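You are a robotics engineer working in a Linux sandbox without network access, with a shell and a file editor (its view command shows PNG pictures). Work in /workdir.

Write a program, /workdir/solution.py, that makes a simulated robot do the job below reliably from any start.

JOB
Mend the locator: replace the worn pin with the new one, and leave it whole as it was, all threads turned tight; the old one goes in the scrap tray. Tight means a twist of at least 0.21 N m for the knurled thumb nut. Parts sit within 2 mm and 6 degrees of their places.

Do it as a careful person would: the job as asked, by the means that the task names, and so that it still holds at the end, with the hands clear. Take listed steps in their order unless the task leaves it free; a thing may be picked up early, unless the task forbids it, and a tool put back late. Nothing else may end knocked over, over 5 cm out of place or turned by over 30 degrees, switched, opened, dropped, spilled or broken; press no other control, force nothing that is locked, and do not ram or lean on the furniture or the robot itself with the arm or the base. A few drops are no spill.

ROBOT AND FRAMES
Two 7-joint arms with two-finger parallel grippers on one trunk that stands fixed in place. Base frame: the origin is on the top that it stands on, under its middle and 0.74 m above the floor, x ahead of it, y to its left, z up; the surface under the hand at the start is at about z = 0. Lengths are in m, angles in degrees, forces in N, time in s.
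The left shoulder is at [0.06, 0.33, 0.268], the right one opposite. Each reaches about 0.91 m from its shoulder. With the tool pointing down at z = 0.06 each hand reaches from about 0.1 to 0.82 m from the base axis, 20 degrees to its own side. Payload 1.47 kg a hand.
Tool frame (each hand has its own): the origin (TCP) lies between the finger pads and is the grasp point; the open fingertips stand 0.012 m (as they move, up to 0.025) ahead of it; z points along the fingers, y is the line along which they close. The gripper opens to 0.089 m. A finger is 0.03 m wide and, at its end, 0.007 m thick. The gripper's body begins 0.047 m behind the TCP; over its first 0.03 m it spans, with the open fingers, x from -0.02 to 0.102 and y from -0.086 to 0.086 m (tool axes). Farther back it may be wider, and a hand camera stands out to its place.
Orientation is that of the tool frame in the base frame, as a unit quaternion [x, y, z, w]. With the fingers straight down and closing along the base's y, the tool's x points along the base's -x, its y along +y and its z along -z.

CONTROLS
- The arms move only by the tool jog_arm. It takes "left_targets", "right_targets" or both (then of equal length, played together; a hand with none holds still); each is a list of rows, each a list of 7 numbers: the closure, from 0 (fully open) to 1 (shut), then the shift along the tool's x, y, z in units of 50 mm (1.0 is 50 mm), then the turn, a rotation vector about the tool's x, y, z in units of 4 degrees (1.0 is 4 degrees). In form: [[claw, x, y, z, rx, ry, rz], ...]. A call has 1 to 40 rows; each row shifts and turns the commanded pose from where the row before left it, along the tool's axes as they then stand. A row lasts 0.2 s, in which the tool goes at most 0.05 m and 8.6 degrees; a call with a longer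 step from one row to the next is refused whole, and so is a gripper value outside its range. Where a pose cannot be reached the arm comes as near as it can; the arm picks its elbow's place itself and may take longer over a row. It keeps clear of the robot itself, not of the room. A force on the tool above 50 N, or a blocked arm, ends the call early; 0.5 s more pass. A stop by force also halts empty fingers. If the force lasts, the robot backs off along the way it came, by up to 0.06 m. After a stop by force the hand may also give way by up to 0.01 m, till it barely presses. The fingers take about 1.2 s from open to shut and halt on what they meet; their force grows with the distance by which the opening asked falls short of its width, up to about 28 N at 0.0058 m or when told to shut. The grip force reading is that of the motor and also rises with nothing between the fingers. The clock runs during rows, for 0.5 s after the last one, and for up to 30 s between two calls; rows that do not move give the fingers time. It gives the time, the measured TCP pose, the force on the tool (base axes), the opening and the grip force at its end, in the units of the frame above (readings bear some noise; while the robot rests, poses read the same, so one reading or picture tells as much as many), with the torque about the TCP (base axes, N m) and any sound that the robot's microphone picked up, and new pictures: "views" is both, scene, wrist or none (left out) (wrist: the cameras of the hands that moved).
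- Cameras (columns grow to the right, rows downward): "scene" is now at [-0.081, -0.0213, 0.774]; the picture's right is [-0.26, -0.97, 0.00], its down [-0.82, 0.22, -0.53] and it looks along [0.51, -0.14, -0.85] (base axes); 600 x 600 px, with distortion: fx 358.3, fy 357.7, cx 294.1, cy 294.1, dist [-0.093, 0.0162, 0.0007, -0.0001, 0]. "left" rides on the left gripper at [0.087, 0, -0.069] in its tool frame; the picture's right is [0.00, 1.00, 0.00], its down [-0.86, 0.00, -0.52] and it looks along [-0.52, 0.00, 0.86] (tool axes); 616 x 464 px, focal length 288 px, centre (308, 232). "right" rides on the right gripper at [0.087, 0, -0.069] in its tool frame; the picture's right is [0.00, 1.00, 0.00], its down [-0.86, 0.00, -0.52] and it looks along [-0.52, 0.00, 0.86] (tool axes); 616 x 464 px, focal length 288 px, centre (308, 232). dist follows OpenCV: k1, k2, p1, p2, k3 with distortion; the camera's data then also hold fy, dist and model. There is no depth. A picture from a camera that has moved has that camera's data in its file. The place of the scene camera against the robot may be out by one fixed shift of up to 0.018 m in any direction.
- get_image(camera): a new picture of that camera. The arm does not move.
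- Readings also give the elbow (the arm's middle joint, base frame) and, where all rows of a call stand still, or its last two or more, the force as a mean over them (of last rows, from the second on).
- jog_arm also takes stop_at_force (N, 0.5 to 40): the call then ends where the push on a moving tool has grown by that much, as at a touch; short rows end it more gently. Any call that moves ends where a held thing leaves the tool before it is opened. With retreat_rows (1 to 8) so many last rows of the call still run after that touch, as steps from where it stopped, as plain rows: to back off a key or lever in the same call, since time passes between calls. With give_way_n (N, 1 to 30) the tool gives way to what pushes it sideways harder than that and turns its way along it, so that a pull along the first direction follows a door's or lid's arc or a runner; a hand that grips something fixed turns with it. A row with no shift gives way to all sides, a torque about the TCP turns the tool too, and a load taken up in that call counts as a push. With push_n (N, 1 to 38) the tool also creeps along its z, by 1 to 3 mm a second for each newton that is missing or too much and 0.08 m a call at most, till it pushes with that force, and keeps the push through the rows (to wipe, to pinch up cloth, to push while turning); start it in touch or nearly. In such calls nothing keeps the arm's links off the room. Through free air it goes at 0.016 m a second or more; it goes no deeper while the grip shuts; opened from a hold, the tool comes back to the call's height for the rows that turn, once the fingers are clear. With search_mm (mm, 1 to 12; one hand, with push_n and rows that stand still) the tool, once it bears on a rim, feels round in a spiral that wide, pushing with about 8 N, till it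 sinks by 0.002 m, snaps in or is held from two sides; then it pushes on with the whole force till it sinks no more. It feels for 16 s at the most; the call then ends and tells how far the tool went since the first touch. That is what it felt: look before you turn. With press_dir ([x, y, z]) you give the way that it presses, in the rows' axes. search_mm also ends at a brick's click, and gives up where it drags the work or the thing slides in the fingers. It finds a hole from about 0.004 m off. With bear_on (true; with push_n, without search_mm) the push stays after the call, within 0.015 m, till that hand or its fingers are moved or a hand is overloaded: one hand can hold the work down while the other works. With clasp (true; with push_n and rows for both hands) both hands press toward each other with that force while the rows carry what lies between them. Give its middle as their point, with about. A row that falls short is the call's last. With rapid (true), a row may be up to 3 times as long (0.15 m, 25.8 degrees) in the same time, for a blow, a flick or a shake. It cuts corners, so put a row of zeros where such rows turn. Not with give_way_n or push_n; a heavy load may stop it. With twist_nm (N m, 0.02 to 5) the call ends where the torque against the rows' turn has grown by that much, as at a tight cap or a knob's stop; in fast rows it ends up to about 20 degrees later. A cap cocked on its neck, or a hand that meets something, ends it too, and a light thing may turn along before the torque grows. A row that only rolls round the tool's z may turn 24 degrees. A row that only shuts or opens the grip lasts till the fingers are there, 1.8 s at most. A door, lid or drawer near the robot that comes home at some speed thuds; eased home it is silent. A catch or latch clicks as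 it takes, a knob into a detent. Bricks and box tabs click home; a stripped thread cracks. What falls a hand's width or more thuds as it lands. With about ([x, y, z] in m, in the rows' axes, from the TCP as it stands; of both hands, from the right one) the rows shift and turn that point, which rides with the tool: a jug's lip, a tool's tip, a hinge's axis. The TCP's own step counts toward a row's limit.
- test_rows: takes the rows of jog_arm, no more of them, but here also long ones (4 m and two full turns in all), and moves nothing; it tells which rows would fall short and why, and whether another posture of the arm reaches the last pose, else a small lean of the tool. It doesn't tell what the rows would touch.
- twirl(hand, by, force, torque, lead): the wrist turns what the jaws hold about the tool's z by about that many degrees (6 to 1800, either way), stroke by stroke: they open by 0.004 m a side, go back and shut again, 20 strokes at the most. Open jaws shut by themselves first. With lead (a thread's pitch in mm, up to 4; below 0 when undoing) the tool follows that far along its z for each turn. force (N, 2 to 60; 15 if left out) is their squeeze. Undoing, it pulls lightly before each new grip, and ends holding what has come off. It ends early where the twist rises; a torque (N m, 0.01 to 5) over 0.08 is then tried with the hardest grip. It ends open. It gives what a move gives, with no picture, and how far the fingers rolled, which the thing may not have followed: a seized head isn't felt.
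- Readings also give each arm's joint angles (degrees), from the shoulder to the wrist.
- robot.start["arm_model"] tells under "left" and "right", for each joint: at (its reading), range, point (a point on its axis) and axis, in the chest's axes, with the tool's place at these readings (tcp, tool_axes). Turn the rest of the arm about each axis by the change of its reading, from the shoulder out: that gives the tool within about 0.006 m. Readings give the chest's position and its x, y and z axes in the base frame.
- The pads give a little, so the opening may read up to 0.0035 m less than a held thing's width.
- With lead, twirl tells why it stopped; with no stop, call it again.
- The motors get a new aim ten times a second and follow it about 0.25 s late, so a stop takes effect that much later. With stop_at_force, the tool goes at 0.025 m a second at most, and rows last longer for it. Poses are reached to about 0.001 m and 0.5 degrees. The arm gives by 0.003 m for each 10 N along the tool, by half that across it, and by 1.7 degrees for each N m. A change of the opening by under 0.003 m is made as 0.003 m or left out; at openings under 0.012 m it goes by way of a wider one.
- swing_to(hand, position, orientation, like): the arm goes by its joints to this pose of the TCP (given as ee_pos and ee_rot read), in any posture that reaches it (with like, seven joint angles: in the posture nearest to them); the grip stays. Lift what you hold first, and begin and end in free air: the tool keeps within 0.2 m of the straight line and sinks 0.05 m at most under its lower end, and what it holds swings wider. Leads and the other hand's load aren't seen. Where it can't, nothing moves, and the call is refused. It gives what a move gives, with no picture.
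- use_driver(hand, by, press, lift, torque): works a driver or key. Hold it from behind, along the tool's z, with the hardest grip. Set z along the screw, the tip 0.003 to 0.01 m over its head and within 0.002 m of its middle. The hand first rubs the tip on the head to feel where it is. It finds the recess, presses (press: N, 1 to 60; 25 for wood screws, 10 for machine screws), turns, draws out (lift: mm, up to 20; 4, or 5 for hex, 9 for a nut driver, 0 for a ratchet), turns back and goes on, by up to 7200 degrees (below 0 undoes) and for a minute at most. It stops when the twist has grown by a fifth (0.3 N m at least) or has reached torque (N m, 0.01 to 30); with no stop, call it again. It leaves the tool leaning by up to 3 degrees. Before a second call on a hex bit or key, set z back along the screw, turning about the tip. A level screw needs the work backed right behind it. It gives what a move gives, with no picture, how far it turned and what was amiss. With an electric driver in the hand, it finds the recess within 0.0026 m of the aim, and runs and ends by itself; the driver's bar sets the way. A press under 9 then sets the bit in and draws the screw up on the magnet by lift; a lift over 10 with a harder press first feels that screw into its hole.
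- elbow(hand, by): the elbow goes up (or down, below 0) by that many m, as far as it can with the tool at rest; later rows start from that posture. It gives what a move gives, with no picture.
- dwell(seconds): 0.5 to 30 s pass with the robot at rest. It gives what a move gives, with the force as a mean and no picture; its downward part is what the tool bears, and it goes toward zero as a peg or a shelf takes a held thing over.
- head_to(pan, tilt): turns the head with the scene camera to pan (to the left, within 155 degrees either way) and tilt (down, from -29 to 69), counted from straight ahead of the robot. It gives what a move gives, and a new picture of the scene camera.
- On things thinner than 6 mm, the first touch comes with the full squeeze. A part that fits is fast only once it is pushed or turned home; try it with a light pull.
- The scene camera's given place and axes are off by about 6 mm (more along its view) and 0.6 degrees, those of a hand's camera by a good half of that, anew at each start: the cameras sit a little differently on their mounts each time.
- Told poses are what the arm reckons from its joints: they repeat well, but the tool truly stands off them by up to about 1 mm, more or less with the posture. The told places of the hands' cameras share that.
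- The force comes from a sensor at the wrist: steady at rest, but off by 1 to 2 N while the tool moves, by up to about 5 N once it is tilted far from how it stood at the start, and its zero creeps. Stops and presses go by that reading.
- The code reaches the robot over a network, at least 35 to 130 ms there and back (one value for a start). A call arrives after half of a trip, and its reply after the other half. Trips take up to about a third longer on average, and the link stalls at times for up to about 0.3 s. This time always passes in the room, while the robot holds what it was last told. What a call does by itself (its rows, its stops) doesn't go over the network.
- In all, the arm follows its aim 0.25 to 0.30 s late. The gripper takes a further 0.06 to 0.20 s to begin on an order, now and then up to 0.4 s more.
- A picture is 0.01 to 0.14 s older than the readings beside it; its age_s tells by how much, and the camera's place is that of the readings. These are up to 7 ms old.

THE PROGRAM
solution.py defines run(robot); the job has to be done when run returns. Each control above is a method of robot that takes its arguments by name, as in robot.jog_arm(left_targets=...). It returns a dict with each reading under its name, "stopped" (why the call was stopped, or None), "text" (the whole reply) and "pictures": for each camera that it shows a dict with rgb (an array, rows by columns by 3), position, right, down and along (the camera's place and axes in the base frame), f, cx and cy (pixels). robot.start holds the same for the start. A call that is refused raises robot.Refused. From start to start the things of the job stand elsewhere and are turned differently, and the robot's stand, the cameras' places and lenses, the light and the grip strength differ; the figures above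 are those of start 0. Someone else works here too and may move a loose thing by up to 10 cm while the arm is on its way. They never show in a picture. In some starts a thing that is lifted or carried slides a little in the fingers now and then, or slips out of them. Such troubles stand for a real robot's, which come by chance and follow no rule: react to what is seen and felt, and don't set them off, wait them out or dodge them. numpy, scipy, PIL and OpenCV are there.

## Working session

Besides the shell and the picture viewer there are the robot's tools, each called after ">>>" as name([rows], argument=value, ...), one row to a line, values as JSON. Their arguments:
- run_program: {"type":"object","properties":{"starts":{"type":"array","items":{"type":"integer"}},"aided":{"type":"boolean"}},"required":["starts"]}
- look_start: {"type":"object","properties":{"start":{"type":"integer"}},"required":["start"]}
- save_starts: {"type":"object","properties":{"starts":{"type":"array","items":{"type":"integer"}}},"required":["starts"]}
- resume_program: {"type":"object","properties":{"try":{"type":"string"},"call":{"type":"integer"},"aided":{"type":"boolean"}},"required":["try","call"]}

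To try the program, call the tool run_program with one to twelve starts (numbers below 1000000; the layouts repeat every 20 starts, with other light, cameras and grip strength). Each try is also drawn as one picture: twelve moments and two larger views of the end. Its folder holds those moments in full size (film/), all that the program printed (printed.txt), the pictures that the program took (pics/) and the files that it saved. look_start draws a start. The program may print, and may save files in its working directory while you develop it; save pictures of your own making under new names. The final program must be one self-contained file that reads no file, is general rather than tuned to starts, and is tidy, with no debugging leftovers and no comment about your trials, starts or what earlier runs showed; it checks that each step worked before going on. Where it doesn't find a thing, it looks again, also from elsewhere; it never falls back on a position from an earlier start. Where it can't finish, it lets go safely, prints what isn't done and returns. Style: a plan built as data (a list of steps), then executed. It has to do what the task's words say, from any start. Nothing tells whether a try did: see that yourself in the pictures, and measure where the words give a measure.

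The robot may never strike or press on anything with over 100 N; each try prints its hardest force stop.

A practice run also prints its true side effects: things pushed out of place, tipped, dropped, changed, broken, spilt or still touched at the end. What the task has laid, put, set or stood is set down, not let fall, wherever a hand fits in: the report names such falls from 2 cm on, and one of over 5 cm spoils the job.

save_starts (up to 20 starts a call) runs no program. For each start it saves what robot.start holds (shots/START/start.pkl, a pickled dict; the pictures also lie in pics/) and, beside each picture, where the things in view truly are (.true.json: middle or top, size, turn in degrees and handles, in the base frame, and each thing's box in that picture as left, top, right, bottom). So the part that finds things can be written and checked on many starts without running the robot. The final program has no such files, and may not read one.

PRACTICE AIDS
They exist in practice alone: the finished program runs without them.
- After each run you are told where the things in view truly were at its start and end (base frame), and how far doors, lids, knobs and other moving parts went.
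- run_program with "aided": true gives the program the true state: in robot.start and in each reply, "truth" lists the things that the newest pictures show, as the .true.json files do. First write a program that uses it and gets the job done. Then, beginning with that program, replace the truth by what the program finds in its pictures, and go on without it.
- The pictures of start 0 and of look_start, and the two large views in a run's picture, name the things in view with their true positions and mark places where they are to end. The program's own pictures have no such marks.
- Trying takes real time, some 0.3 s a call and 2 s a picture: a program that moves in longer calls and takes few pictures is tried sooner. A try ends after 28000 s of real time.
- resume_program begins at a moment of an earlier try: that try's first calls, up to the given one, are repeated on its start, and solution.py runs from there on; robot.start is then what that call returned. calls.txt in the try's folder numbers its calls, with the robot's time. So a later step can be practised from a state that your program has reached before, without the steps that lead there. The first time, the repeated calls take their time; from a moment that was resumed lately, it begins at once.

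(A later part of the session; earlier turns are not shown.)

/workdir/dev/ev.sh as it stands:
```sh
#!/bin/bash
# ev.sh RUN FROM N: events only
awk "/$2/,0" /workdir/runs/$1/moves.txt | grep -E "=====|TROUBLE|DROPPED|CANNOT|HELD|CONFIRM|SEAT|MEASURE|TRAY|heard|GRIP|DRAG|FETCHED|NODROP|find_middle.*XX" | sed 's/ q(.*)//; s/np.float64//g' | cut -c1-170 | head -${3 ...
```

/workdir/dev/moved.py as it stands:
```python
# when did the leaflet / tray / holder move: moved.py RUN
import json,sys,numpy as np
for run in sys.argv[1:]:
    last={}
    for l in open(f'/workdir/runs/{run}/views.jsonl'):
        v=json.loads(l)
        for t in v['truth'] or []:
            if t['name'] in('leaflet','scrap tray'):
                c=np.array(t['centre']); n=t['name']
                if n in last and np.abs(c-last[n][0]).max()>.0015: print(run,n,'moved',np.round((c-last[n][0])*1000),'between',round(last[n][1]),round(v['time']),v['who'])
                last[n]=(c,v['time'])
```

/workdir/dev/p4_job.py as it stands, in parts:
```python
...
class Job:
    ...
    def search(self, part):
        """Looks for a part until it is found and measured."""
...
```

```bash
cd /workdir; dev/ev.sh 047_start4005 "drop 0" 120; grep -n -i "force" runs/047_start4005/moves.txt | grep -v "has grown\|feel" | head; python dev/moved.py 047_start4005 047_start4004 047_start4015 047_start4006 047_start4001
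```

```text
[213] ===== drop 0 leaflet calls 120
[217] CONFIRM first nut True ov0.97 sh0.95 d(0.1 -0.1 0.0) (343.3 -172.7 0.0) yaw-69.9 up(0.00 0.00 1.00) ERR(0.3 -0.7 0.0) yaw13.1 ttilt0
[223] GRIP first nut w27.6 r75 t0
[223] HELD first nut 0.98 d(0.1 0.0 -0.0) hold(-0.0 0.0 15.6) lean0.3 ERR(0.7 0.2 0.0) yaw13.2 ttilt0
[224] HELD first nut 0.98 d(0.0 0.0 -0.0) hold(-0.0 0.0 15.6) lean0.3 ERR(0.2 -0.0 -0.3) yaw13.2 ttilt0
[230] DROPPED first nut leaflet (450 148 4) from 75 tilt 30
[232] ===== fetch 0 leaflet calls 136
[264] MEASURE first nut (403.6 196.9 11.3) (0) 0.91 (401.5 201.5 18.0) yaw179.0 up(-0.00 -0.00 -1.00) ERR(-0.5 -0.5 0.0) yaw87.0 ttilt180
[270] CONFIRM first nut True ov0.96 sh0.91 d(-0.1 0.3 0.0) (401.4 201.8 18.0) yaw179.0 up(-0.00 -0.00 -1.00) ERR(-0.6 -0.2 0.0) yaw87.0 ttilt180
[275] GRIP first nut w27.9 r-90 t15
[275] HELD first nut 0.98 d(-0.1 0.0 -0.0) hold(-2.5 0.0 24.8) lean-165.1 ERR(-0.2 -0.2 0.0) yaw87.0 ttilt180
[277] HELD first nut 1.00 d(-0.1 0.0 0.1) hold(-2.6 0.0 24.9) lean-165.1 ERR(0.3 0.5 -0.1) yaw87.1 ttilt180
[282] HELD first nut 0.96 d(-0.1 0.0 0.2) hold(-2.7 0.0 25.1) lean-165.1 ERR(-0.4 -0.1 -0.3) yaw87.0 ttilt180
[287] CONFIRM first nut True ov0.96 sh0.93 d(-0.3 -0.0 0.0) (303.8 -172.6 18.0) yaw179.0 up(0.00 0.00 -1.00) ERR(-0.2 -0.6 0.0) yaw87.0 ttilt180
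[302] CONFIRM first nut True ov0.97 sh0.99 d(0.5 -0.6 0.0) (304.2 -173.1 18.0) yaw179.0 up(0.00 0.00 -1.00) ERR(0.2 -1.1 0.0) yaw87.0 ttilt180
[309] GRIP first nut w27.3 r75 t-30
[309] HELD first nut 0.59 d(0.2 0.0 -0.1) hold(5.2 0.0 25.5) lean149.6 ERR(0.7 -0.1 -0.0) yaw87.0 ttilt180
[311] HELD first nut 0.56 d(-0.0 0.0 0.0) hold(5.2 0.0 25.5) lean149.6 ERR(-0.1 -0.5 -0.1) yaw87.0 ttilt180
[315] HELD first nut 0.74 d(0.1 0.0 -0.0) hold(5.3 0.0 25.5) lean149.6 ERR(-0.3 0.0 0.2) yaw-1.0 ttilt90
[319] CONFIRM first nut True ov0.92 sh0.77 d(0.1 -0.1 0.0) (342.1 -172.5 14.0) yaw-164.2 up(-0.27 0.96 0.00) ERR(-0.4 0.1 1.0) yaw0.8 ttilt90
[325] CONFIRM first nut True ov0.94 sh0.95 d(0.1 0.7 0.0) (342.2 -171.9 14.0) yaw-163.2 up(-0.29 0.96 0.00) ERR(-0.4 0.8 1.0) yaw1.8 ttilt90
[331] GRIP first nut w26.1 r73 t-30
[331] HELD first nut 0.43 d(0.2 0.0 -0.1) hold(1.8 0.0 18.3) lean60.2 ERR(-0.4 1.0 1.0) yaw0.7 ttilt90
[332] HELD first nut 0.45 d(1.2 0.0 2.2) hold(3.1 0.0 20.5) lean60.2 ERR(-1.2 1.5 -0.8) yaw0.7 ttilt90
[332] TROUBLE the right hand lost what it held
[360] MEASURE first nut (343.7 -136.3 11.3) (0) 0.92 (343.6 -138.4 18.0) yaw178.6 up(-0.00 0.00 -1.00) ERR(-0.4 -0.4 0.0) yaw-52.4 ttilt180
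[367] CONFIRM first nut True ov0.97 sh1.00 d(0.1 -0.1 0.0) (343.6 -138.4 18.0) yaw178.6 up(-0.00 0.00 -1.00) ERR(-0.4 -0.4 0.0) yaw-52.4 ttilt180
[372] GRIP first nut w27.6 r75 t-30
[372] HELD first nut 0.54 d(-0.1 0.0 0.1) hold(5.7 0.0 26.1) lean149.7 ERR(0.7 -0.5 0.0) yaw-52.4 ttilt180
[373] HELD first nut 0.56 d(0.0 0.0 0.1) hold(5.8 0.0 26.1) lean149.7 ERR(0.6 -0.5 0.8) yaw-52.4 ttilt180
[377] HELD first nut 0.76 d(-0.1 0.0 0.1) hold(5.7 0.0 26.2) lean149.7 ERR(1.0 0.7 0.4) yaw-0.2 ttilt90
[382] CONFIRM first nut True ov0.92 sh0.82 d(-0.4 -0.7 0.0) (343.4 -172.6 14.0) yaw-164.6 up(-0.27 0.96 0.00) ERR(-0.0 0.0 1.0) yaw-0.6 ttilt90
[387] CONFIRM first nut True ov0.94 sh0.91 d(-0.3 0.2 0.0) (343.0 -172.5 14.0) yaw-163.9 up(-0.28 0.96 0.00) ERR(-0.4 0.2 1.0) yaw0.1 ttilt90
[394] GRIP first nut w26.1 r74 t-30
[394] HELD first nut 0.47 d(0.1 0.0 -0.0) hold(2.3 0.0 19.0) lean59.9 ERR(0.2 0.2 1.0) yaw-0.1 ttilt90
[396] HELD first nut 0.46 d(1.2 0.0 2.1) hold(3.5 0.0 21.1) lean59.9 ERR(0.3 1.0 -1.8) yaw-0.2 ttilt90
[400] HELD first nut 0.54 d(0.7 0.0 -0.4) hold(3.0 0.0 18.6) lean59.9 ERR(0.8 -1.0 1.7) yaw39.2 ttilt0
[404] CONFIRM first nut True ov0.91 sh0.94 d(-2.7 0.4 0.0) (339.9 -172.1 0.0) yaw-147.8 up(-0.00 0.00 1.00) ERR(-0.1 0.9 0.0) yaw38.2 ttilt0
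[409] CONFIRM first nut True ov0.97 sh1.00 d(-0.2 -1.0 0.0) (339.7 -173.2 0.0) yaw-147.8 up(-0.00 0.00 1.00) ERR(-0.3 -0.2 0.0) yaw38.2 ttilt0
[414] GRIP first nut w25.5 r75 t0
[414] HELD first nut 0.96 d(-0.1 0.0 -0.0) hold(0.1 0.0 15.5) lean0.2 ERR(0.3 -0.2 0.0) yaw39.2 ttilt0
[416] HELD first nut 0.96 d(0.0 0.0 -0.0) hold(0.2 0.0 15.4) lean0.3 ERR(0.2 -0.2 -0.2) yaw39.2 ttilt0
[416] FETCHED first nut
[417] HELD first nut 0.96 d(0.0 0.0 -0.0) hold(0.2 0.0 15.4) lean0.4 ERR(0.7 -0.7 0.1) yaw39.1 ttilt0
[421] CONFIRM first nut True ov0.97 sh1.00 d(0.1 0.1 0.0) (342.7 -172.3 0.0) yaw-147.8 up(-0.00 0.00 1.00) ERR(-0.3 -0.3 0.0) yaw39.2 ttilt0
[421] ===== drop 1 base calls 277
[425] CONFIRM first nut True ov0.97 sh0.99 d(-0.0 -0.0 0.0) (342.6 -172.3 0.0) yaw-147.8 up(-0.00 0.00 1.00) ERR(-0.4 -0.3 0.0) yaw39.2 ttilt0
[430] GRIP first nut w26.1 r75 t0
[430] HELD first nut 1.00 d(-0.2 0.0 -0.0) hold(-0.0 0.0 15.9) lean0.4 ERR(-0.2 -0.5 0.0) yaw39.2 ttilt0
[432] HELD first nut 1.00 d(0.0 0.0 -0.0) hold(0.0 0.0 15.8) lean0.4 ERR(0.6 -0.4 0.3) yaw39.2 ttilt0
[432] CANNOT right (0.393 0.157 0.156 253.342 60.000) can_get_to
[438] DROPPED first nut base (399 134 4) from 145 tilt 60
[440] open_to r (383.7 149.5 167.7) r-136.4 t59.6 F(0.3 -0.7 -0.1) T0.03 w36.0  heard: thud
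[440] ===== fetch 1 base calls 293
[452] MEASURE first nut (334.9 99.7 104.0) (0 30 116 132 138 142) 0.69 (415.4 40.5 18.0) yaw-179.0 up(-0.00 0.00 -1.00) ERR(0.4 -0.5 0.0) yaw-72.0 ttilt180
[469] DRAG (-0 -40 0) r90 t0
[498] MEASURE first nut (416.7 7.2 10.5) (0) 0.91 (416.9 7.5 18.0) yaw176.9 up(0.00 0.00 -1.00) 
[520] CONFIRM first nut True ov0.97 sh0.90 d(0.2 0.1 0.0) (417.1 7.6 18.0) yaw176.9 up(0.00 0.00 -1.00) 
[529] GRIP first nut w26.1 r-225 t60
[529] HELD first nut 0.77 d(0.1 0.0 0.1) hold(-11.3 0.0 22.4) lean-120.1 ERR(-0.4 -0.7 -0.0) yaw-73.1 ttilt180
[529] TROUBLE the left hand lost what it held
[553] MEASURE first nut (418.7 6.7 7.5) (0) 0.89 (417.5 7.0 18.0) yaw179.3 up(-0.00 0.00 -1.00) ERR(-0.5 -1.0 0.0) yaw-68.7 ttilt180
[559] CONFIRM first nut True ov0.97 sh0.94 d(0.6 0.5 0.0) (418.2 7.5 18.0) yaw179.3 up(-0.00 0.00 -1.00) ERR(0.2 -0.5 0.0) yaw-68.7 ttilt180
[567] GRIP first nut w26.1 r-225 t60
[567] HELD first nut 0.71 d(-0.1 0.0 -0.1) hold(-11.7 0.0 21.8) lean-120.1 ERR(0.3 0.1 -0.1) yaw-68.8 ttilt180
[570] HELD first nut 0.70 d(-0.6 0.0 0.4) hold(-12.2 0.0 22.2) lean-120.1 ERR(0.1 -0.2 -0.4) yaw-68.8 ttilt180
[575] HELD first nut 0.51 d(0.9 0.0 1.5) hold(-11.3 0.0 23.8) lean-120.1 ERR(-1.0 -0.5 -1.6) yaw0.2 ttilt90
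[579] CONFIRM first nut True ov0.92 sh0.83 d(1.6 1.6 0.0) (305.1 -171.7 14.0) yaw135.7 up(-0.70 -0.72 -0.00) ERR(0.8 0.9 1.0) yaw0.7 ttilt90
[600] CONFIRM first nut True ov0.97 sh1.00 d(-0.2 -0.0 0.0) (304.8 -171.7 14.0) yaw135.6 up(-0.70 -0.71 -0.00) ERR(0.5 0.9 1.0) yaw0.6 ttilt90
[607] GRIP first nut w25.5 r134 t0
[607] HELD first nut 0.96 d(0.7 0.0 0.1) hold(0.7 0.0 15.5) lean-90.1 ERR(1.3 1.1 0.9) yaw0.3 ttilt90
[609] HELD first nut 0.91 d(-0.0 0.0 0.2) hold(0.7 0.0 15.7) lean-90.1 ERR(0.9 1.0 0.6) yaw0.3 ttilt90
[610] HELD first nut 0.91 d(-0.0 0.0 0.0) hold(0.6 0.0 15.7) lean-90.1 ERR(1.0 0.7 1.2) yaw0.3 ttilt90
[615] CONFIRM first nut True ov0.97 sh0.99 d(-0.2 -0.5 0.0) (342.1 -173.0 14.0) yaw135.6 up(-0.70 -0.71 -0.00) ERR(0.8 0.6 1.0) yaw0.6 ttilt90
[618] CONFIRM first nut True ov0.97 sh0.99 d(0.0 -0.1 0.0) (342.1 -173.1 14.0) yaw135.0 up(-0.71 -0.71 -0.00) ERR(0.7 0.5 1.0) yaw0.0 ttilt90
[624] GRIP first nut w25.5 r135 t0
[624] HELD first nut 0.93 d(0.5 0.0 0.1) hold(0.5 0.0 16.0) lean-89.8 ERR(1.0 0.9 0.9) yaw0.2 ttilt90
[626] HELD first nut 0.98 d(-0.0 0.0 0.1) hold(0.5 0.0 16.1) lean-89.8 ERR(0.5 0.9 1.3) yaw0.2 ttilt90
[631] HELD first nut 0.98 d(-0.0 0.0 -0.1) hold(0.5 0.0 16.0) lean-89.8 ERR(0.2 -0.6 0.7) yaw0.6 ttilt90
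[635] CONFIRM first nut True ov0.94 sh0.92 d(0.1 -0.1 0.0) (343.2 -172.5 14.0) yaw0.2 up(-0.00 1.00 -0.00) ERR(0.2 -0.5 1.0) yaw-0.8 ttilt90
[644] CONFIRM first nut True ov0.94 sh0.99 d(-0.1 1.3 0.0) (343.2 -171.2 14.0) yaw0.8 up(-0.01 1.00 -0.00) ERR(0.0 0.8 1.0) yaw-0.2 ttilt90
[651] GRIP first nut w26.1 r89 t-30
[651] HELD first nut 0.45 d(0.2 0.0 -0.1) hold(1.6 0.0 19.1) lean60.0 ERR(0.1 0.9 1.0) yaw0.1 ttilt90
[653] HELD first nut 0.46 d(1.2 0.0 2.0) hold(2.8 0.0 21.1) lean60.0 ERR(0.4 0.9 -1.2) yaw0.1 ttilt90
[657] HELD first nut 0.51 d(0.7 0.0 -0.4) hold(2.3 0.0 18.7) lean60.0 ERR(1.0 -0.3 1.8) yaw68.5 ttilt1
[661] CONFIRM first nut True ov0.91 sh0.93 d(0.3 1.6 0.0) (343.5 -170.5 0.0) yaw-43.4 up(0.00 0.00 1.00) ERR(0.5 0.5 0.0) yaw67.6 ttilt0
[667] CONFIRM first nut True ov0.97 sh1.00 d(-0.1 -1.0 0.0) (343.3 -171.5 0.0) yaw-43.4 up(0.00 0.00 1.00) ERR(0.3 -0.5 0.0) yaw67.6 ttilt0
[672] GRIP first nut w27.6 r75 t0
[672] HELD first nut 0.96 d(-0.5 0.0 -0.1) hold(-0.9 0.0 15.9) lean0.1 ERR(0.7 -1.0 0.1) yaw67.5 ttilt0
[674] HELD first nut 0.98 d(0.0 0.0 -0.1) hold(-0.9 0.0 15.8) lean0.2 ERR(0.2 -0.9 -0.1) yaw67.5 ttilt0
[674] FETCHED first nut
[675] HELD first nut 0.96 d(0.0 0.0 0.0) hold(-0.8 0.0 15.9) lean0.2 ERR(0.5 -0.4 -0.6) yaw67.5 ttilt0
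[679] CONFIRM first nut True ov0.97 sh0.99 d(-0.2 0.6 0.0) (342.7 -171.8 0.0) yaw-43.4 up(-0.00 0.00 1.00) ERR(-0.3 0.2 0.0) yaw66.6 ttilt0
[679] ===== drop 2 leaflet calls 451
[683] CONFIRM first nut True ov0.97 sh0.95 d(0.1 -0.1 0.0) (342.9 -171.9 0.0) yaw-43.4 up(-0.00 0.00 1.00) ERR(-0.1 0.1 0.0) yaw66.6 ttilt0
[688] GRIP first nut w27.6 r75 t0
[688] HELD first nut 1.00 d(-0.5 0.0 -0.1) hold(-0.9 0.0 16.3) lean0.3 ERR(0.7 -0.5 0.1) yaw66.5 ttilt0
[690] HELD first nut 1.00 d(0.0 0.0 -0.1) hold(-0.9 0.0 16.3) lean0.3 ERR(0.1 -1.1 -0.2) yaw66.5 ttilt0
[693] DROPPED first nut leaflet (432 29 4) from 56 tilt 50
[695] ===== fetch 2 leaflet calls 466
[720] MEASURE first nut (430.6 29.7 11.3) (0) 0.85 (420.5 27.2 6.1) yaw12.8 up(0.73 -0.00 0.68) ERR(0.1 0.2 0.2) yaw87.8 ttilt46
[737] DRAG (-17 10 0) r270 t-45
[763] MEASURE first nut (422.1 23.6 11.3) (0) 0.96 (424.4 25.8 0.0) yaw2.0 up(-0.00 -0.00 1.00) ERR(0.4 -0.2 0.0) yaw73.0 ttilt0
[772] DRAG (-17 10 0) r270 t-45
[797] MEASURE first nut (413.3 38.2 10.5) (0) 0.85 (419.5 32.6 6.1) yaw134.9 up(-0.52 0.52 0.68) ERR(-0.2 -0.7 0.3) yaw30.9 ttilt47
[807] CONFIRM first nut True ov0.95 sh1.00 d(0.6 0.1 0.0) (420.0 32.7 6.1) yaw135.2 up(-0.52 0.52 0.68) ERR(0.4 -0.7 0.3) yaw31.2 ttilt47
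[815] TROUBLE the first nut is not between the fingers
[846] MEASURE first nut (413.0 44.3 11.3) (0) 0.78 (421.5 36.4 6.1) yaw119.2 up(-0.36 0.64 0.68) ERR(0.3 0.2 0.3) yaw30.2 ttilt47
[862] DRAG (-10 -17 0) r-15 t0
[889] MEASURE first nut (414.0 34.5 11.3) (0) 0.85 (416.7 36.6 0.0) yaw0.9 up(-0.00 -0.00 1.00) ERR(-0.3 -0.4 0.0) yaw-84.1 ttilt0
[895] CONFIRM first nut True ov0.95 sh0.93 d(0.5 -0.0 0.0) (417.1 36.6 0.0) yaw0.9 up(-0.00 -0.00 1.00) ERR(0.1 -0.4 0.0) yaw-84.1 ttilt0
[901] TROUBLE the fingers met something on their way to the first nut
[921] CONFIRM first nut True ov0.95 sh0.91 d(-0.6 0.2 0.0) (416.6 36.9 0.0) yaw0.9 up(-0.00 -0.00 1.00) ERR(-0.4 -0.1 0.0) yaw-84.1 ttilt0
[929] GRIP first nut w26.1 r-15 t0
[929] HELD first nut 0.91 d(-1.3 0.0 -0.0) hold(-11.2 0.0 16.2) lean-0.0 ERR(-0.3 0.2 0.0) yaw-83.1 ttilt0
[933] HELD first nut 0.56 d(0.0 0.0 -0.1) hold(-11.2 0.0 16.1) lean-0.0 ERR(0.2 -0.0 0.2) yaw-83.1 ttilt0
[936] HELD first nut 1.00 d(-0.0 0.0 -0.1) hold(-11.2 0.0 16.0) lean-0.1 ERR(-0.2 -0.0 0.0) yaw-83.1 ttilt0
[941] CONFIRM first nut True ov0.93 sh0.90 d(-0.3 -0.1 0.0) (302.5 -172.1 0.0) yaw0.9 up(0.00 0.00 1.00) ERR(-0.5 -0.1 0.0) yaw-83.1 ttilt0
[956] CONFIRM first nut True ov0.98 sh0.97 d(0.3 0.1 0.0) (302.8 -172.1 0.0) yaw0.9 up(0.00 0.00 1.00) ERR(-0.2 -0.1 0.0) yaw-83.1 ttilt0
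[963] GRIP first nut w26.1 r75 t0
047_start4005 leaflet moved [4. 1. 0.] between 432 444 views_round<examine<search
047_start4005 scrap tray moved [-6.  7.  0.] between 1241 1249 views_round<likely_places<search
```

```bash
cd /workdir; grep -n -E "overload|50 N|above|too high|blocked" runs/047_start4005/moves.txt | head; grep -o -E "\) [a-zA-Z][^(]*$" runs/047_start4005/moves.txt | sort | uniq -c | sort -rn | head -20; awk '/drop 4 corner/,0' runs/047_start4005/moves.txt | grep -v VIEW | sed 's/ q([^)]*)//' | cut -c1-200 | head -90
```

```text
     11 ) can_get_to
      8 ) yaw87.0 ttilt180
      7 ) yaw39.2 ttilt0
      6 ) yaw-83.1 ttilt0
      6 ) yaw-26.4 ttilt0
      5 ) yaw77.4 ttilt0
      5 ) yaw0.2 ttilt90
      5 ) yaw-0.2 ttilt90
      4 ) yaw78.5 ttilt0
      4 ) yaw24.1 ttilt0
      4 ) yaw0.7 ttilt90
      4 ) yaw0.6 ttilt90
      4 ) yaw0.3 ttilt90
      4 ) yaw-52.4 ttilt180
      4 ) yaw-4.5 ttilt0
      3 ) yaw67.5 ttilt0
      3 ) yaw67.1 ttilt180
      3 ) yaw63.9 ttilt180
      3 ) yaw62.9 ttilt180
      3 ) yaw0.1 ttilt90
[1111] ===== drop 4 corner calls 739
[1114] unwind<park<make_way r (343.9 -173.7 400.6) r75.0 t0.7 F(0.3 0.0 -0.1) T-0.02 w43.5  
[1123] travel<views_round<likely_places r (342.4 -173.2 268.8) r41.0 t-0.2 F(0.2 -0.2 -0.3) T-0.02 w43.5  
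[1128] travel<views_round<likely_places r (342.9 -173.2 268.9) r-179.3 t0.0 F(0.3 -0.1 -0.5) T-0.02 w43.5  
[1130] travel<views_round<examine r (347.1 -191.1 132.5) r143.9 t-0.1 F(0.3 -0.3 -0.2) T-0.01 w43.5  
[1135] travel<views_round<examine r (347.5 -191.4 132.7) r-101.1 t-0.0 F(0.5 -0.2 -0.5) T-0.02 w43.5  
[1142] travel<views_round<examine r (347.6 -191.5 132.7) r29.0 t-0.2 F(0.4 -0.5 -0.4) T-0.02 w43.5  
[1142] MEASURE first nut (347.6 -190.0 14.0) (0) 0.87 (354.4 -187.6 14.0) yaw-77.3 up(-0.98 -0.22 0.00) ERR(-0.4 -0.6 1.0) yaw-0.3 ttilt90
[1145] open_to<approach<take r (347.5 -191.5 132.6) r29.0 t-0.2 F(0.2 -0.6 -0.2) T-0.02 w47.7  
[1150] travel<approach<take r (342.6 -191.2 69.0) r167.4 t-0.0 F(0.5 -0.3 -0.3) T-0.01 w47.7  
[1150] CONFIRM first nut True ov0.95 sh0.97 d(1.1 0.4 0.0) (355.4 -187.1 14.0) yaw-77.0 up(-0.97 -0.22 0.00) ERR(0.6 -0.2 1.0) yaw-0.0 ttilt90
[1151] settle<take<fetch r (343.6 -191.8 69.0) r166.8 t-0.0 F(0.2 -0.4 -0.7) T-0.01 w47.7  
[1152] settle<take<fetch r (344.0 -190.2 69.0) r166.8 t-0.0 F(0.0 -0.6 -0.5) T-0.02 w47.7  
[1154] feel<take<fetch r (343.9 -190.1 30.1) r166.8 t-0.0 F(0.2 -0.5 -0.9) T-0.02 w47.7  
[1155] settle<take<fetch r (343.8 -190.1 30.2) r166.8 t-0.0 F(0.2 -0.5 -1.0) T-0.01 w47.7  
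[1157] open_to<take<fetch r (343.9 -190.1 30.3) r166.8 t-0.0 F(0.3 -0.4 -0.8) T-0.01 w25.5  
[1157] GRIP first nut w25.5 r167 t0
[1157] HELD first nut 0.87 d(-0.1 0.0 0.0) hold(-0.2 0.0 16.3) lean-90.0 ERR(0.6 0.5 1.0) yaw-5.7 ttilt90
[1158] feel<take<fetch r (343.4 -190.3 48.1) r166.8 t-0.0 F(0.4 -0.7 -1.2) T-0.02 w25.5  
[1158] HELD first nut 0.98 d(-0.0 0.0 0.1) hold(-0.3 0.0 16.4) lean-90.0 ERR(1.0 0.2 0.7) yaw-5.1 ttilt90
[1160] travel<set_down<fetch r (331.1 -175.2 45.3) r167.0 t-0.0 F(0.4 -0.2 -1.0) T-0.01 w25.5  
[1160] HELD first nut 0.93 d(-0.0 0.0 0.0) hold(-0.3 0.0 16.4) lean-90.0 ERR(0.7 0.3 0.8) yaw-11.2 ttilt90
[1162] feel<lower<set_down r (330.5 -175.7 30.1) r167.0 t-0.0 F(0.3 -0.3 -0.1) T-0.02 w25.5 stopped in row 6 (right hand): t 
[1163] open_to<let_go<lower r (331.4 -175.2 30.2) r167.0 t-0.0 F(-0.2 -0.5 -0.6) T-0.02 w44.4  
[1164] let_go<lower<set_down r (331.1 -175.3 69.5) r167.0 t0.1 F(-0.1 -0.5 -0.4) T-0.02 w44.4  
[1164] CONFIRM first nut True ov0.95 sh0.96 d(0.4 0.3 0.0) (342.3 -172.8 14.0) yaw-76.5 up(-0.97 -0.23 0.00) ERR(0.5 0.1 1.0) yaw0.5 ttilt90
[1167] open_to<approach<take r (331.2 -175.3 69.4) r167.0 t-0.0 F(0.0 -0.4 -0.5) T-0.01 w48.3  
[1168] travel<approach<take r (331.2 -175.3 69.3) r166.4 t-0.0 F(0.0 -0.5 -0.3) T-0.02 w48.3  
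[1168] CONFIRM first nut True ov0.95 sh0.88 d(0.1 -0.0 0.0) (342.4 -172.8 14.0) yaw-76.3 up(-0.97 -0.24 0.00) ERR(0.6 0.0 1.0) yaw0.7 ttilt90
[1169] settle<take<fetch r (331.2 -175.3 69.3) r166.4 t-0.0 F(0.1 -0.5 -0.5) T-0.02 w48.3  
[1171] feel<take<fetch r (330.9 -175.4 29.9) r166.4 t-0.1 F(0.1 0.4 -0.6) T-0.02 w48.3  
[1172] settle<take<fetch r (331.1 -175.3 30.3) r166.4 t-0.0 F(0.1 0.2 -0.3) T-0.02 w48.3  
[1173] settle<take<fetch r (331.1 -175.2 30.3) r166.4 t-0.0 F(0.1 0.3 -0.4) T-0.02 w48.3  
[1174] open_to<take<fetch r (331.0 -175.3 30.2) r166.4 t-0.0 F(0.2 0.3 -0.4) T-0.01 w26.1  
[1174] GRIP first nut w26.1 r166 t0
[1174] HELD first nut 0.90 d(-0.1 0.0 0.0) hold(-0.4 0.0 16.2) lean-90.0 ERR(0.5 0.3 1.0) yaw-5.9 ttilt90
[1176] feel<take<fetch r (331.4 -175.3 48.3) r166.4 t0.0 F(0.2 -0.4 -1.2) T-0.02 w26.1  
[1176] HELD first nut 0.98 d(-0.0 0.0 0.1) hold(-0.5 0.0 16.3) lean-90.0 ERR(0.9 0.2 1.0) yaw-5.8 ttilt90
[1177] travel<set_down<fetch r (331.4 -174.8 45.4) r166.4 t-0.0 F(0.4 -0.3 -1.1) T-0.02 w26.1  
[1177] HELD first nut 0.96 d(-0.0 0.0 0.1) hold(-0.5 0.0 16.4) lean-90.0 ERR(0.8 0.7 1.0) yaw-12.4 ttilt90
[1179] feel<lower<set_down r (331.7 -174.7 29.8) r166.4 t-0.0 F(0.4 -0.4 -0.5) T-0.02 w26.1 stopped in row 6 (right hand): t 
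[1180] open_to<let_go<lower r (331.6 -174.8 29.7) r166.4 t-0.0 F(0.5 -0.4 -1.0) T-0.01 w44.4  
[1181] let_go<lower<set_down r (331.9 -174.6 69.8) r166.4 t0.1 F(-0.1 -0.2 -0.5) T-0.02 w44.4  
[1181] CONFIRM first nut True ov0.95 sh0.91 d(-0.1 0.1 0.0) (342.7 -172.0 14.0) yaw-75.8 up(-0.97 -0.25 0.00) ERR(1.0 -0.2 1.0) yaw1.2 ttilt90
[1184] open_to<approach<take r (331.9 -174.6 69.5) r166.4 t-0.0 F(-0.1 -0.2 -0.6) T-0.02 w48.3  
[1185] travel<approach<take r (331.2 -175.2 69.4) r165.5 t-0.0 F(0.0 -0.2 -0.9) T-0.01 w48.3  
[1185] CONFIRM first nut True ov0.95 sh0.95 d(0.2 -0.0 0.0) (342.9 -172.0 14.0) yaw-76.0 up(-0.97 -0.24 0.00) ERR(1.2 -0.2 1.0) yaw1.0 ttilt90
[1186] settle<take<fetch r (332.1 -174.6 69.3) r166.1 t-0.0 F(0.1 -0.3 -0.7) T-0.01 w48.3  
[1187] settle<take<fetch r (331.5 -175.5 69.2) r166.0 t-0.0 F(0.4 -0.3 -0.5) T-0.02 w48.3  
[1189] feel<take<fetch r (330.6 -175.5 30.0) r166.0 t-0.0 F(0.6 -0.2 -0.8) T-0.01 w48.0  
[1190] settle<take<fetch r (330.8 -175.4 30.3) r166.0 t-0.0 F(0.6 -0.1 -0.8) T-0.02 w48.3  
[1191] open_to<take<fetch r (330.8 -175.1 30.2) r166.0 t-0.1 F(0.3 -0.3 -0.8) T-0.01 w26.1  
[1191] GRIP first nut w26.1 r166 t0
[1191] HELD first nut 0.91 d(-0.1 0.0 0.0) hold(0.5 0.0 16.2) lean-90.1 ERR(1.1 -0.2 0.9) yaw-11.0 ttilt90
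[1193] feel<take<fetch r (330.6 -174.9 48.4) r166.0 t-0.1 F(0.1 0.3 -1.5) T-0.02 w26.1  
[1193] HELD first nut 0.97 d(-0.0 0.0 0.1) hold(0.4 0.0 16.3) lean-90.0 ERR(0.9 -0.0 1.0) yaw-9.4 ttilt90
[1198] travel<set_down<fetch r (353.2 -179.2 44.6) r31.0 t0.2 F(0.3 -0.1 -1.3) T-0.02 w26.1  
[1198] HELD first nut 0.91 d(-0.0 0.0 0.0) hold(0.4 0.0 16.3) lean-90.0 ERR(-0.7 0.6 0.3) yaw14.8 ttilt90
[1200] feel<lower<set_down r (353.2 -178.7 30.1) r31.0 t0.2 F(0.0 0.0 -0.4) T-0.02 w26.1 stopped in row 6 (right hand): t 
[1201] open_to<let_go<lower r (353.2 -178.7 30.0) r31.0 t0.2 F(0.4 -0.3 -0.7) T-0.02 w44.4  
[1202] let_go<lower<set_down r (353.0 -178.5 69.1) r31.0 t0.4 F(0.4 -0.5 -0.7) T-0.01 w44.4  
[1202] CONFIRM first nut True ov0.97 sh0.99 d(-0.5 0.4 0.0) (342.1 -171.8 14.0) yaw58.4 up(0.85 -0.52 -0.00) ERR(-1.2 0.5 1.0) yaw-0.6 ttilt90
[1205] open_to<approach<take r (352.9 -178.3 68.8) r31.0 t0.0 F(0.4 -0.4 -0.6) T-0.02 w48.3  
[1211] travel<approach<take r (359.2 -182.4 73.6) r-148.2 t-29.9 F(-0.3 -0.6 -0.7) T-0.06 w48.3  
[1211] CONFIRM first nut True ov0.91 sh0.86 d(1.6 -1.2 0.0) (343.7 -173.0 14.0) yaw59.3 up(0.86 -0.51 -0.00) ERR(0.4 -0.6 1.0) yaw0.3 ttilt90
[1212] settle<take<fetch r (361.3 -183.3 73.3) r-149.5 t-29.9 F(-0.3 -0.6 -0.5) T-0.06 w48.3  
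[1215] feel<take<fetch r (361.3 -183.3 30.8) r-149.4 t-29.9 F(0.0 -0.3 -0.3) T-0.03 w48.3  
[1216] settle<take<fetch r (360.9 -183.4 30.8) r-149.4 t-29.9 F(0.0 -0.2 -0.4) T-0.03 w48.3  
[1217] open_to<take<fetch r (360.9 -183.4 30.8) r-149.4 t-29.9 F(0.1 -0.1 -0.1) T-0.02 w26.1  
[1217] GRIP first nut w26.1 r211 t-30
[1217] HELD first nut 0.43 d(0.0 0.0 0.0) hold(1.4 0.0 18.6) lean60.1 ERR(1.3 0.1 1.0) yaw-0.2 ttilt90
[1218] feel<take<fetch r (360.6 -183.6 48.6) r-149.4 t-29.9 F(-0.1 -0.1 -2.0) T-0.02 w26.1  
[1218] HELD first nut 0.53 d(-0.0 0.0 -0.0) hold(1.4 0.0 18.6) lean60.0 ERR(1.0 -0.1 0.8) yaw-2.1 ttilt90
[1224] travel<set_down<fetch r (346.1 -188.9 34.0) r75.4 t60.0 F(0.3 -1.0 -2.0) T0.01 w26.1  
[1224] HELD first nut 0.53 d(0.7 0.0 -0.3) hold(2.1 0.0 18.3) lean60.0 ERR(-0.1 -0.6 1.6) yaw23.2 ttilt0
[1226] feel<lower<set_down r (346.6 -189.4 26.0) r75.6 t60.0 F(0.2 -1.0 -0.8) T-0.01 w26.1 stopped in row 4 (right hand): t 
[1227] open_to<let_go<lower r (346.6 -189.4 25.9) r75.6 t60.0 F(0.4 -0.8 -1.3) T0.01 w44.4  
[1228] let_go<lower<set_down r (346.8 -189.1 67.6) r75.6 t59.8 F(0.0 -1.4 -1.4) T-0.06 w44.4  
[1228] CONFIRM first nut True ov0.90 sh0.96 d(-0.1 1.0 0.0) (342.3 -172.1 0.0) yaw106.1 up(-0.00 0.00 1.00) ERR(0.3 -0.1 0.0) yaw24.1 ttilt0
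[1230] open_to<approach<take r (346.7 -188.8 67.3) r75.5 t60.0 F(0.1 -1.2 -1.3) T-0.03 w48.3  
[1233] travel<approach<take r (342.5 -171.2 58.6) r75.1 t-0.4 F(-0.2 -0.7 -0.7) T-0.01 w48.3  
[1233] CONFIRM first nut True ov0.97 sh0.99 d(-0.1 -0.2 0.0) (342.2 -172.3 0.0) yaw106.1 up(-0.00 0.00 1.00) ERR(0.2 -0.3 0.0) yaw24.1 ttilt0
[1234] settle<take<fetch r (342.3 -171.4 58.4) r75.1 t-0.2 F(-0.1 -0.6 -0.8) T-0.01 w48.3  
[1235] settle<take<fetch r (342.1 -172.9 59.9) r75.1 t-0.3 F(0.1 -0.3 -0.7) T-0.01 w48.3  
[1237] feel<take<fetch r (342.1 -172.9 28.2) r75.1 t-0.2 F(0.3 -0.3 -0.5) T-0.01 w48.3  
[1238] settle<take<fetch r (342.4 -172.8 28.3) r75.1 t-0.2 F(0.4 -0.3 -0.4) T-0.01 w48.3  
[1239] open_to<take<fetch r (342.3 -172.7 28.3) r75.1 t-0.2 F(0.2 -0.3 -0.5) T-0.02 w25.5  
[1239] GRIP first nut w25.5 r75 t0
[1239] HELD first nut 0.96 d(-0.3 0.0 -0.0) hold(0.1 0.0 16.3) lean-0.2 ERR(0.2 -0.7 0.0) yaw24.1 ttilt0
[1241] feel<take<fetch r (342.4 -172.9 46.8) r75.1 t-0.2 F(-0.2 0.1 -1.8) T-0.01 w25.5  
```

```bash
cd /workdir; awk '/drop 4 corner/,0' runs/047_start4005/moves.txt | grep -v VIEW | cut -c1-220 | sed -n 91,150p; python - <<'E'
import re
for l in open('/workdir/runs/047_start4005/moves.txt'):
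    m=re.search(r'F\(([^)]*)\)',l)
    if m and max(abs(float(x)) for x in m[1].split())>7: print(l[:230].rstrip())
E
```

```text
[1241] HELD first nut 0.96 d(0.0 0.0 -0.0) hold(0.1 0.0 16.2) lean-0.2 ERR(0.4 0.1 -0.4) yaw24.1 ttilt0
[1245] travel r (582.9 -111.7 207.1) r30.6 t-0.1 F(-0.1 0.0 -1.0) T-0.01 w25.5 q(64 28 -51 94 23 69 -142)  
[1245] DROPPED first nut corner (583 -112 4) from 179 tilt 0
[1246] open_to r (583.0 -112.0 206.8) r30.6 t-0.1 F(0.1 -0.2 -0.4) T-0.02 w36.0 q(64 28 -50 94 23 69 -142)  heard: thud
[1247]  r (582.5 -112.3 220.0) r30.6 t-0.1 F(0.0 -0.5 -0.6) T-0.01 w36.0 q(64 27 -51 93 22 71 -141)  
[1247] ===== fetch 4 corner calls 847
[1249] travel<views_round<likely_places r (499.1 -111.6 270.4) r43.4 t0.1 F(0.2 -0.3 -0.9) T-0.02 w36.0 q(85 5 -60 107 5 71 -114)  
[1254] travel<views_round<likely_places r (499.6 -111.4 270.7) r-176.6 t0.0 F(0.2 -0.1 -0.8) T-0.01 w36.0 q(97 9 -75 107 9 71 23)  
[1257] travel<views_round<examine r (487.9 -122.5 131.7) r143.8 t0.0 F(0.1 -0.2 -0.6) T-0.01 w36.0 q(83 16 -60 124 18 50 -24)  
[1261] travel<views_round<examine r (488.6 -121.6 132.1) r-101.0 t0.0 F(-0.2 -0.3 -0.8) T-0.01 w36.0 q(98 34 -80 121 40 59 76)  
[1269] travel<views_round<examine r (488.0 -122.2 131.6) r28.8 t-0.1 F(-0.2 -0.1 -0.5) T-0.01 w36.0 q(74 12 -49 124 12 49 -134)  
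[1269] TRAY True 0.68 (520.8 -136.4 -0.0) yaw71.0 up(0.00 0.00 1.00)
[1269] MEASURE first nut (488.3 -121.9 11.3) (0 4 35) 0.80 (491.9 -122.9 22.0) yaw-178.9 up(0.00 0.00 -1.00) ERR(-0.1 0.1 0.0) yaw67.1 ttilt180
[1273] open_to<approach<take r (488.1 -122.3 131.6) r29.0 t-0.1 F(0.0 0.0 -0.3) T0.00 w36.0 q(74 12 -49 124 12 49 -134)  
[1282] travel<approach<take r (492.0 -145.3 81.4) r-90.2 t-44.8 F(0.3 -1.0 -0.9) T0.03 w36.0 q(70 38 -70 130 87 80 39)  
[1282] CONFIRM first nut True ov0.90 sh0.77 d(0.5 1.2 0.0) (492.4 -121.7 22.0) yaw-178.9 up(0.00 0.00 -1.00) ERR(0.4 1.3 0.0) yaw67.1 ttilt180
[1283] settle<take<fetch r (492.2 -143.6 81.3) r-90.2 t-44.7 F(0.2 -1.0 -1.0) T0.01 w36.0 q(70 38 -70 130 87 80 39)  
[1285] feel<take<fetch r (491.9 -143.5 49.8) r-90.1 t-44.7 F(-0.1 -1.5 -0.1) T0.01 w36.3 q(66 41 -65 129 90 80 36) stopped in row 9 (right hand): t 
[1285] TROUBLE the fingers met something on their way to the first nut
[1287] feel<recover r (492.6 -144.5 80.9) r-90.1 t-45.0 F(0.0 -0.7 -1.0) T0.01 w36.0 q(69 37 -69 130 86 79 38)  
[1294] park<make_way<can_get_to r (279.6 -483.2 357.3) r114.4 t0.4 F(0.0 0.1 -0.6) T-0.01 w36.0 q(121 42 -165 130 10 92 -113)  
[1295] unwind<park<make_way r (279.7 -482.8 397.5) r114.4 t0.3 F(-0.2 -0.3 -0.8) T-0.01 w36.0 q(112 42 -161 122 13 99 -117)  
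[1295] CANNOT left (0.492 -0.144 0.034 -90.000 -45.000) can_get_to<approach<take
[1299] open_to<approach<take r (279.7 -479.9 360.5) r114.3 t0.2 F(-0.1 0.1 -0.9) T0.00 w48.0 q(14 -50 -28 128 -21 97 -73)  
[1305] travel<approach<take r (487.4 -121.0 77.0) r15.0 t-15.0 F(-0.2 -0.3 -0.5) T0.01 w48.0 q(50 11 -21 136 -16 24 -122)  
[1305] CONFIRM first nut False ov0.42 sh0.56 d(0.0 0.0 0.0) (492.4 -121.7 22.0) yaw-178.9 up(0.00 0.00 -1.00) ERR(-0.6 1.3 0.0) yaw67.1 ttilt180
[1308] travel<views_round<likely_places r (491.7 -122.3 268.3) r44.3 t0.2 F(0.1 0.2 -0.7) T-0.01 w48.0 q(46 1 -20 110 0 70 -110)  
[1313] travel<views_round<likely_places r (492.4 -122.5 268.3) r-175.8 t-0.4 F(-0.4 0.1 -0.4) T0.00 w48.0 q(43 1 -18 109 0 70 29)  
[1316] travel<views_round<examine r (488.3 -122.5 128.7) r143.9 t-0.3 F(-0.2 0.0 0.0) T-0.01 w48.0 q(40 9 -15 124 3 48 -13)  
[1320] travel<views_round<examine r (488.5 -122.3 129.2) r-100.9 t-0.2 F(-0.2 -0.2 -0.3) T0.00 w48.0 q(47 9 -22 124 5 48 101)  
[1328] travel<views_round<examine r (488.6 -122.5 129.2) r29.1 t-0.1 F(-0.2 -0.1 -0.3) T-0.02 w48.0 q(33 9 -7 124 1 48 -126)  
[1328] TRAY True 0.71 (521.9 -136.7 -0.0) yaw70.9 up(0.00 0.00 1.00)
[1328] MEASURE first nut (489.5 -122.0 11.3) (0 4 35) 0.80 (492.7 -123.1 22.0) yaw176.9 up(0.00 0.00 -1.00) ERR(-0.3 -0.1 0.0) yaw62.9 ttilt180
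[1332] open_to<approach<take r (488.6 -122.5 129.1) r29.1 t-0.1 F(-0.2 0.1 -0.6) T0.00 w37.2 q(33 9 -7 124 1 48 -126)  
[1341] travel<approach<take r (492.2 -142.2 79.6) r-89.9 t-30.0 F(0.0 -0.7 -0.4) T0.00 w37.2 q(39 14 -26 131 56 44 60)  
[1341] CONFIRM first nut True ov0.89 sh0.79 d(0.4 1.4 0.0) (493.1 -121.7 22.0) yaw176.9 up(0.00 0.00 -1.00) ERR(0.1 1.3 0.0) yaw62.9 ttilt180
[1342] settle<take<fetch r (492.2 -140.7 79.5) r-89.9 t-30.0 F(-0.1 -0.3 -0.9) T-0.01 w37.2 q(39 14 -26 131 56 44 60)  
[1343] settle<take<fetch r (493.0 -140.2 81.6) r-89.9 t-30.0 F(-0.2 -0.5 -0.7) T-0.01 w37.2 q(39 14 -26 131 56 44 61)  
[1345] feel<take<fetch r (493.5 -140.4 51.3) r-89.9 t-30.0 F(-0.3 -0.8 -0.4) T-0.01 w37.2 q(38 18 -24 130 61 42 56) stopped in row 9 (right hand): t 
[1345] TROUBLE the fingers met something on their way to the first nut
[1347] feel<recover<stand_back r (493.1 -140.6 82.2) r-90.0 t-29.8 F(-0.1 -0.7 -0.9) T-0.01 w37.2 q(39 13 -25 131 56 43 60)  
[1353] park<withdraw<stand_back r (278.0 -481.2 358.3) r114.0 t0.1 F(-0.3 -0.3 -0.9) T0.00 w37.2 q(38 -62 -35 128 -32 106 -57)  
[1355] open_to<approach<take r (278.1 -481.0 358.2) r114.1 t0.1 F(-0.4 -0.2 -0.9) T0.00 w48.0 q(38 -62 -35 128 -32 106 -57)  
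[1361] travel<approach<take r (488.9 -121.4 78.1) r-165.4 t15.1 F(-0.1 -0.3 -0.5) T0.01 w48.0 q(46 10 -18 136 -18 24 59)  
[1361] CONFIRM first nut True ov0.88 sh0.97 d(0.1 -1.3 0.0) (493.2 -123.0 22.0) yaw176.9 up(0.00 0.00 -1.00) ERR(0.2 -0.0 0.0) yaw62.9 ttilt180
[1362] settle<take<fetch r (488.6 -123.1 78.7) r-165.4 t15.1 F(-0.2 -0.5 -0.6) T0.01 w48.0 q(46 10 -18 136 -18 24 59)  
[1363] settle<take<fetch r (488.6 -121.7 79.6) r-164.9 t15.1 F(-0.3 -0.5 -0.5) T0.02 w48.0 q(46 10 -18 136 -18 24 60)  
[1365] feel<take<fetch r (488.9 -121.2 33.7) r-164.9 t15.1 F(-0.3 -0.6 -0.5) T0.02 w48.0 q(46 18 -18 136 -18 17 61)  
[1366] settle<take<fetch r (488.8 -121.3 33.8) r-164.9 t15.1 F(-0.1 -0.8 -0.6) T0.02 w48.0 q(46 18 -18 136 -18 17 61)  
[1368] open_to<take<fetch r (488.8 -121.3 33.8) r-164.9 t15.1 F(-0.1 -0.7 -0.4) T0.02 w27.6 q(46 18 -18 136 -18 17 61)  
[1368] GRIP first nut w27.6 r195 t15
[1368] HELD first nut 0.80 d(-0.2 0.0 -0.0) hold(-1.8 0.0 24.2) lean-164.9 ERR(0.2 0.4 -0.0) yaw63.9 ttilt180
[1370] feel<take<fetch r (489.1 -121.5 82.4) r-164.9 t15.2 F(0.0 -0.6 -0.9) T0.01 w27.6 q(46 10 -18 136 -18 25 60)  
[1370] HELD first nut 1.00 d(-0.2 0.0 0.4) hold(-2.0 0.0 24.6) lean-164.9 ERR(-0.6 0.3 -0.8) yaw63.9 ttilt180
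[1374] travel<set_down<fetch r (340.5 -168.5 43.7) r-120.0 t15.4 F(-0.3 -0.1 -0.6) T0.01 w27.6 q(52 -3 -16 156 -32 32 124)  
[1374] HELD first nut 1.00 d(0.1 0.0 -0.2) hold(-1.9 0.0 24.4) lean-164.9 ERR(-0.1 0.5 -0.3) yaw63.9 ttilt180
[1376] feel<lower<set_down r (340.5 -168.6 29.7) r-119.8 t15.4 F(-0.6 -0.1 0.3) T0.00 w27.6 q(51 -0 -16 156 -33 29 125) stopped in row 6 (right hand): t 
[1377] open_to<let_go<lower r (340.5 -168.6 29.7) r-119.8 t15.4 F(-0.4 0.1 -0.2) T0.00 w44.1 q(51 -0 -16 156 -33 29 125)  
[1378] let_go<lower<set_down r (340.5 -168.7 62.6) r-119.9 t15.3 F(-0.3 0.0 -0.3) T0.00 w44.1 q(52 -7 -15 156 -30 36 121)  
[1378] CONFIRM first nut True ov0.93 sh0.93 d(0.1 -0.4 0.0) (343.0 -172.9 18.0) yaw131.8 up(0.00 0.00 -1.00) ERR(-0.0 0.1 0.0) yaw63.8 ttilt180
[110] comes_off<unscrew<take_off r (335.0 57.8 166.3) r-14.7 t0.1 F(2.9 3.0 -7.5) T0.02 w27.9 q(34 6 21 122 -2 53 -138)
[123] comes_off<unscrew<take_off r (335.1 57.9 166.7) r-14.6 t-0.0 F(3.0 3.4 -8.6) T-0.02 w27.9 q(28 6 27 122 -3 54 -138)
[176] comes_off<unscrew<take_off r (334.8 57.8 166.6) r-14.7 t-0.0 F(3.3 3.2 -8.0) T-0.02 w27.6 q(20 6 35 122 -4 54 -137)
[188] comes_off<unscrew<take_off r (334.8 57.9 167.0) r-14.9 t-0.1 F(3.1 3.8 -8.8) T0.01 w27.6 q(20 6 36 122 -4 54 -137)
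[472] drag<draw_out<approach r (417.6 -1.3 42.3) r90.0 t1.1 F(-0.9 3.6 11.6) T-0.01 w0.0 q(-16 39 61 122 -48 47 -14)
[774] drag<draw_out<approach r (403.0 34.4 43.1) r-89.9 t-45.4 F(0.1 -0.2 7.9) T-0.04 w0.0 q(37 19 2 133 97 34 39)
```

```bash
cd /workdir; ls runs/047_start4005 | grep -v "^v[0-9]\|state\|chart"; head -3 runs/047_start4005/calls.txt; grep -i -E "force|stop" runs/047_start4005/calls.txt | head -5; grep -E "stopped" runs/047_start4005/moves.txt | sed 's/.*stopped/stopped/' | cut -c1-60 | sed 's/row [0-9]*/row/' | sort | uniq -c; grep -E "stopped" runs/047_start4005/moves.txt | grep -v "^\S* \(feel\|twist\)" | cut -c1-220
```

```text
calls.txt
film
film.png
moves.txt
pics
printed.txt
solution.py
views.jsonl
1 4.2 s jog_arm
2 10.5 s jog_arm
3 10.5 s get_image
      4 stopped in row (left hand): th 
      5 stopped in row (right hand):  
     29 stopped in row (right hand): t 
[336] travel<set_down<fetch r (345.1 -180.3 48.9) r73.0 t42.4 F(0.5 0.2 -0.5) T0.05 w0.0 q(51 6 -46 152 60 55 -152) stopped in row 13 (right hand):  
[864] drag<draw_out<approach r (408.1 21.4 49.5) r-15.1 t-0.2 F(0.3 -0.2 -0.9) T-0.01 w0.9 q(13 24 33 122 -21 38 -135) stopped in row 8 (right hand): t 
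[966] travel<set_down r (308.0 -172.0 46.0) r74.9 t0.3 F(-0.1 0.1 -0.8) T-0.02 w0.0 q(-20 -18 60 163 32 31 -95) stopped in row 2 (right hand): t 
[1105] travel<set_down r (341.5 -171.3 47.1) r75.2 t0.2 F(-0.4 -0.5 0.4) T-0.02 w12.3 q(-113 7 141 159 -10 27 -69) stopped in row 1 (right hand): t 
[1415] travel<set_down<fetch r (337.3 -153.8 53.6) r79.1 t-29.8 F(-0.3 0.2 0.3) T0.01 w0.0 q(56 6 -10 143 -29 53 -32) stopped in row 1 (right hand): t 
```

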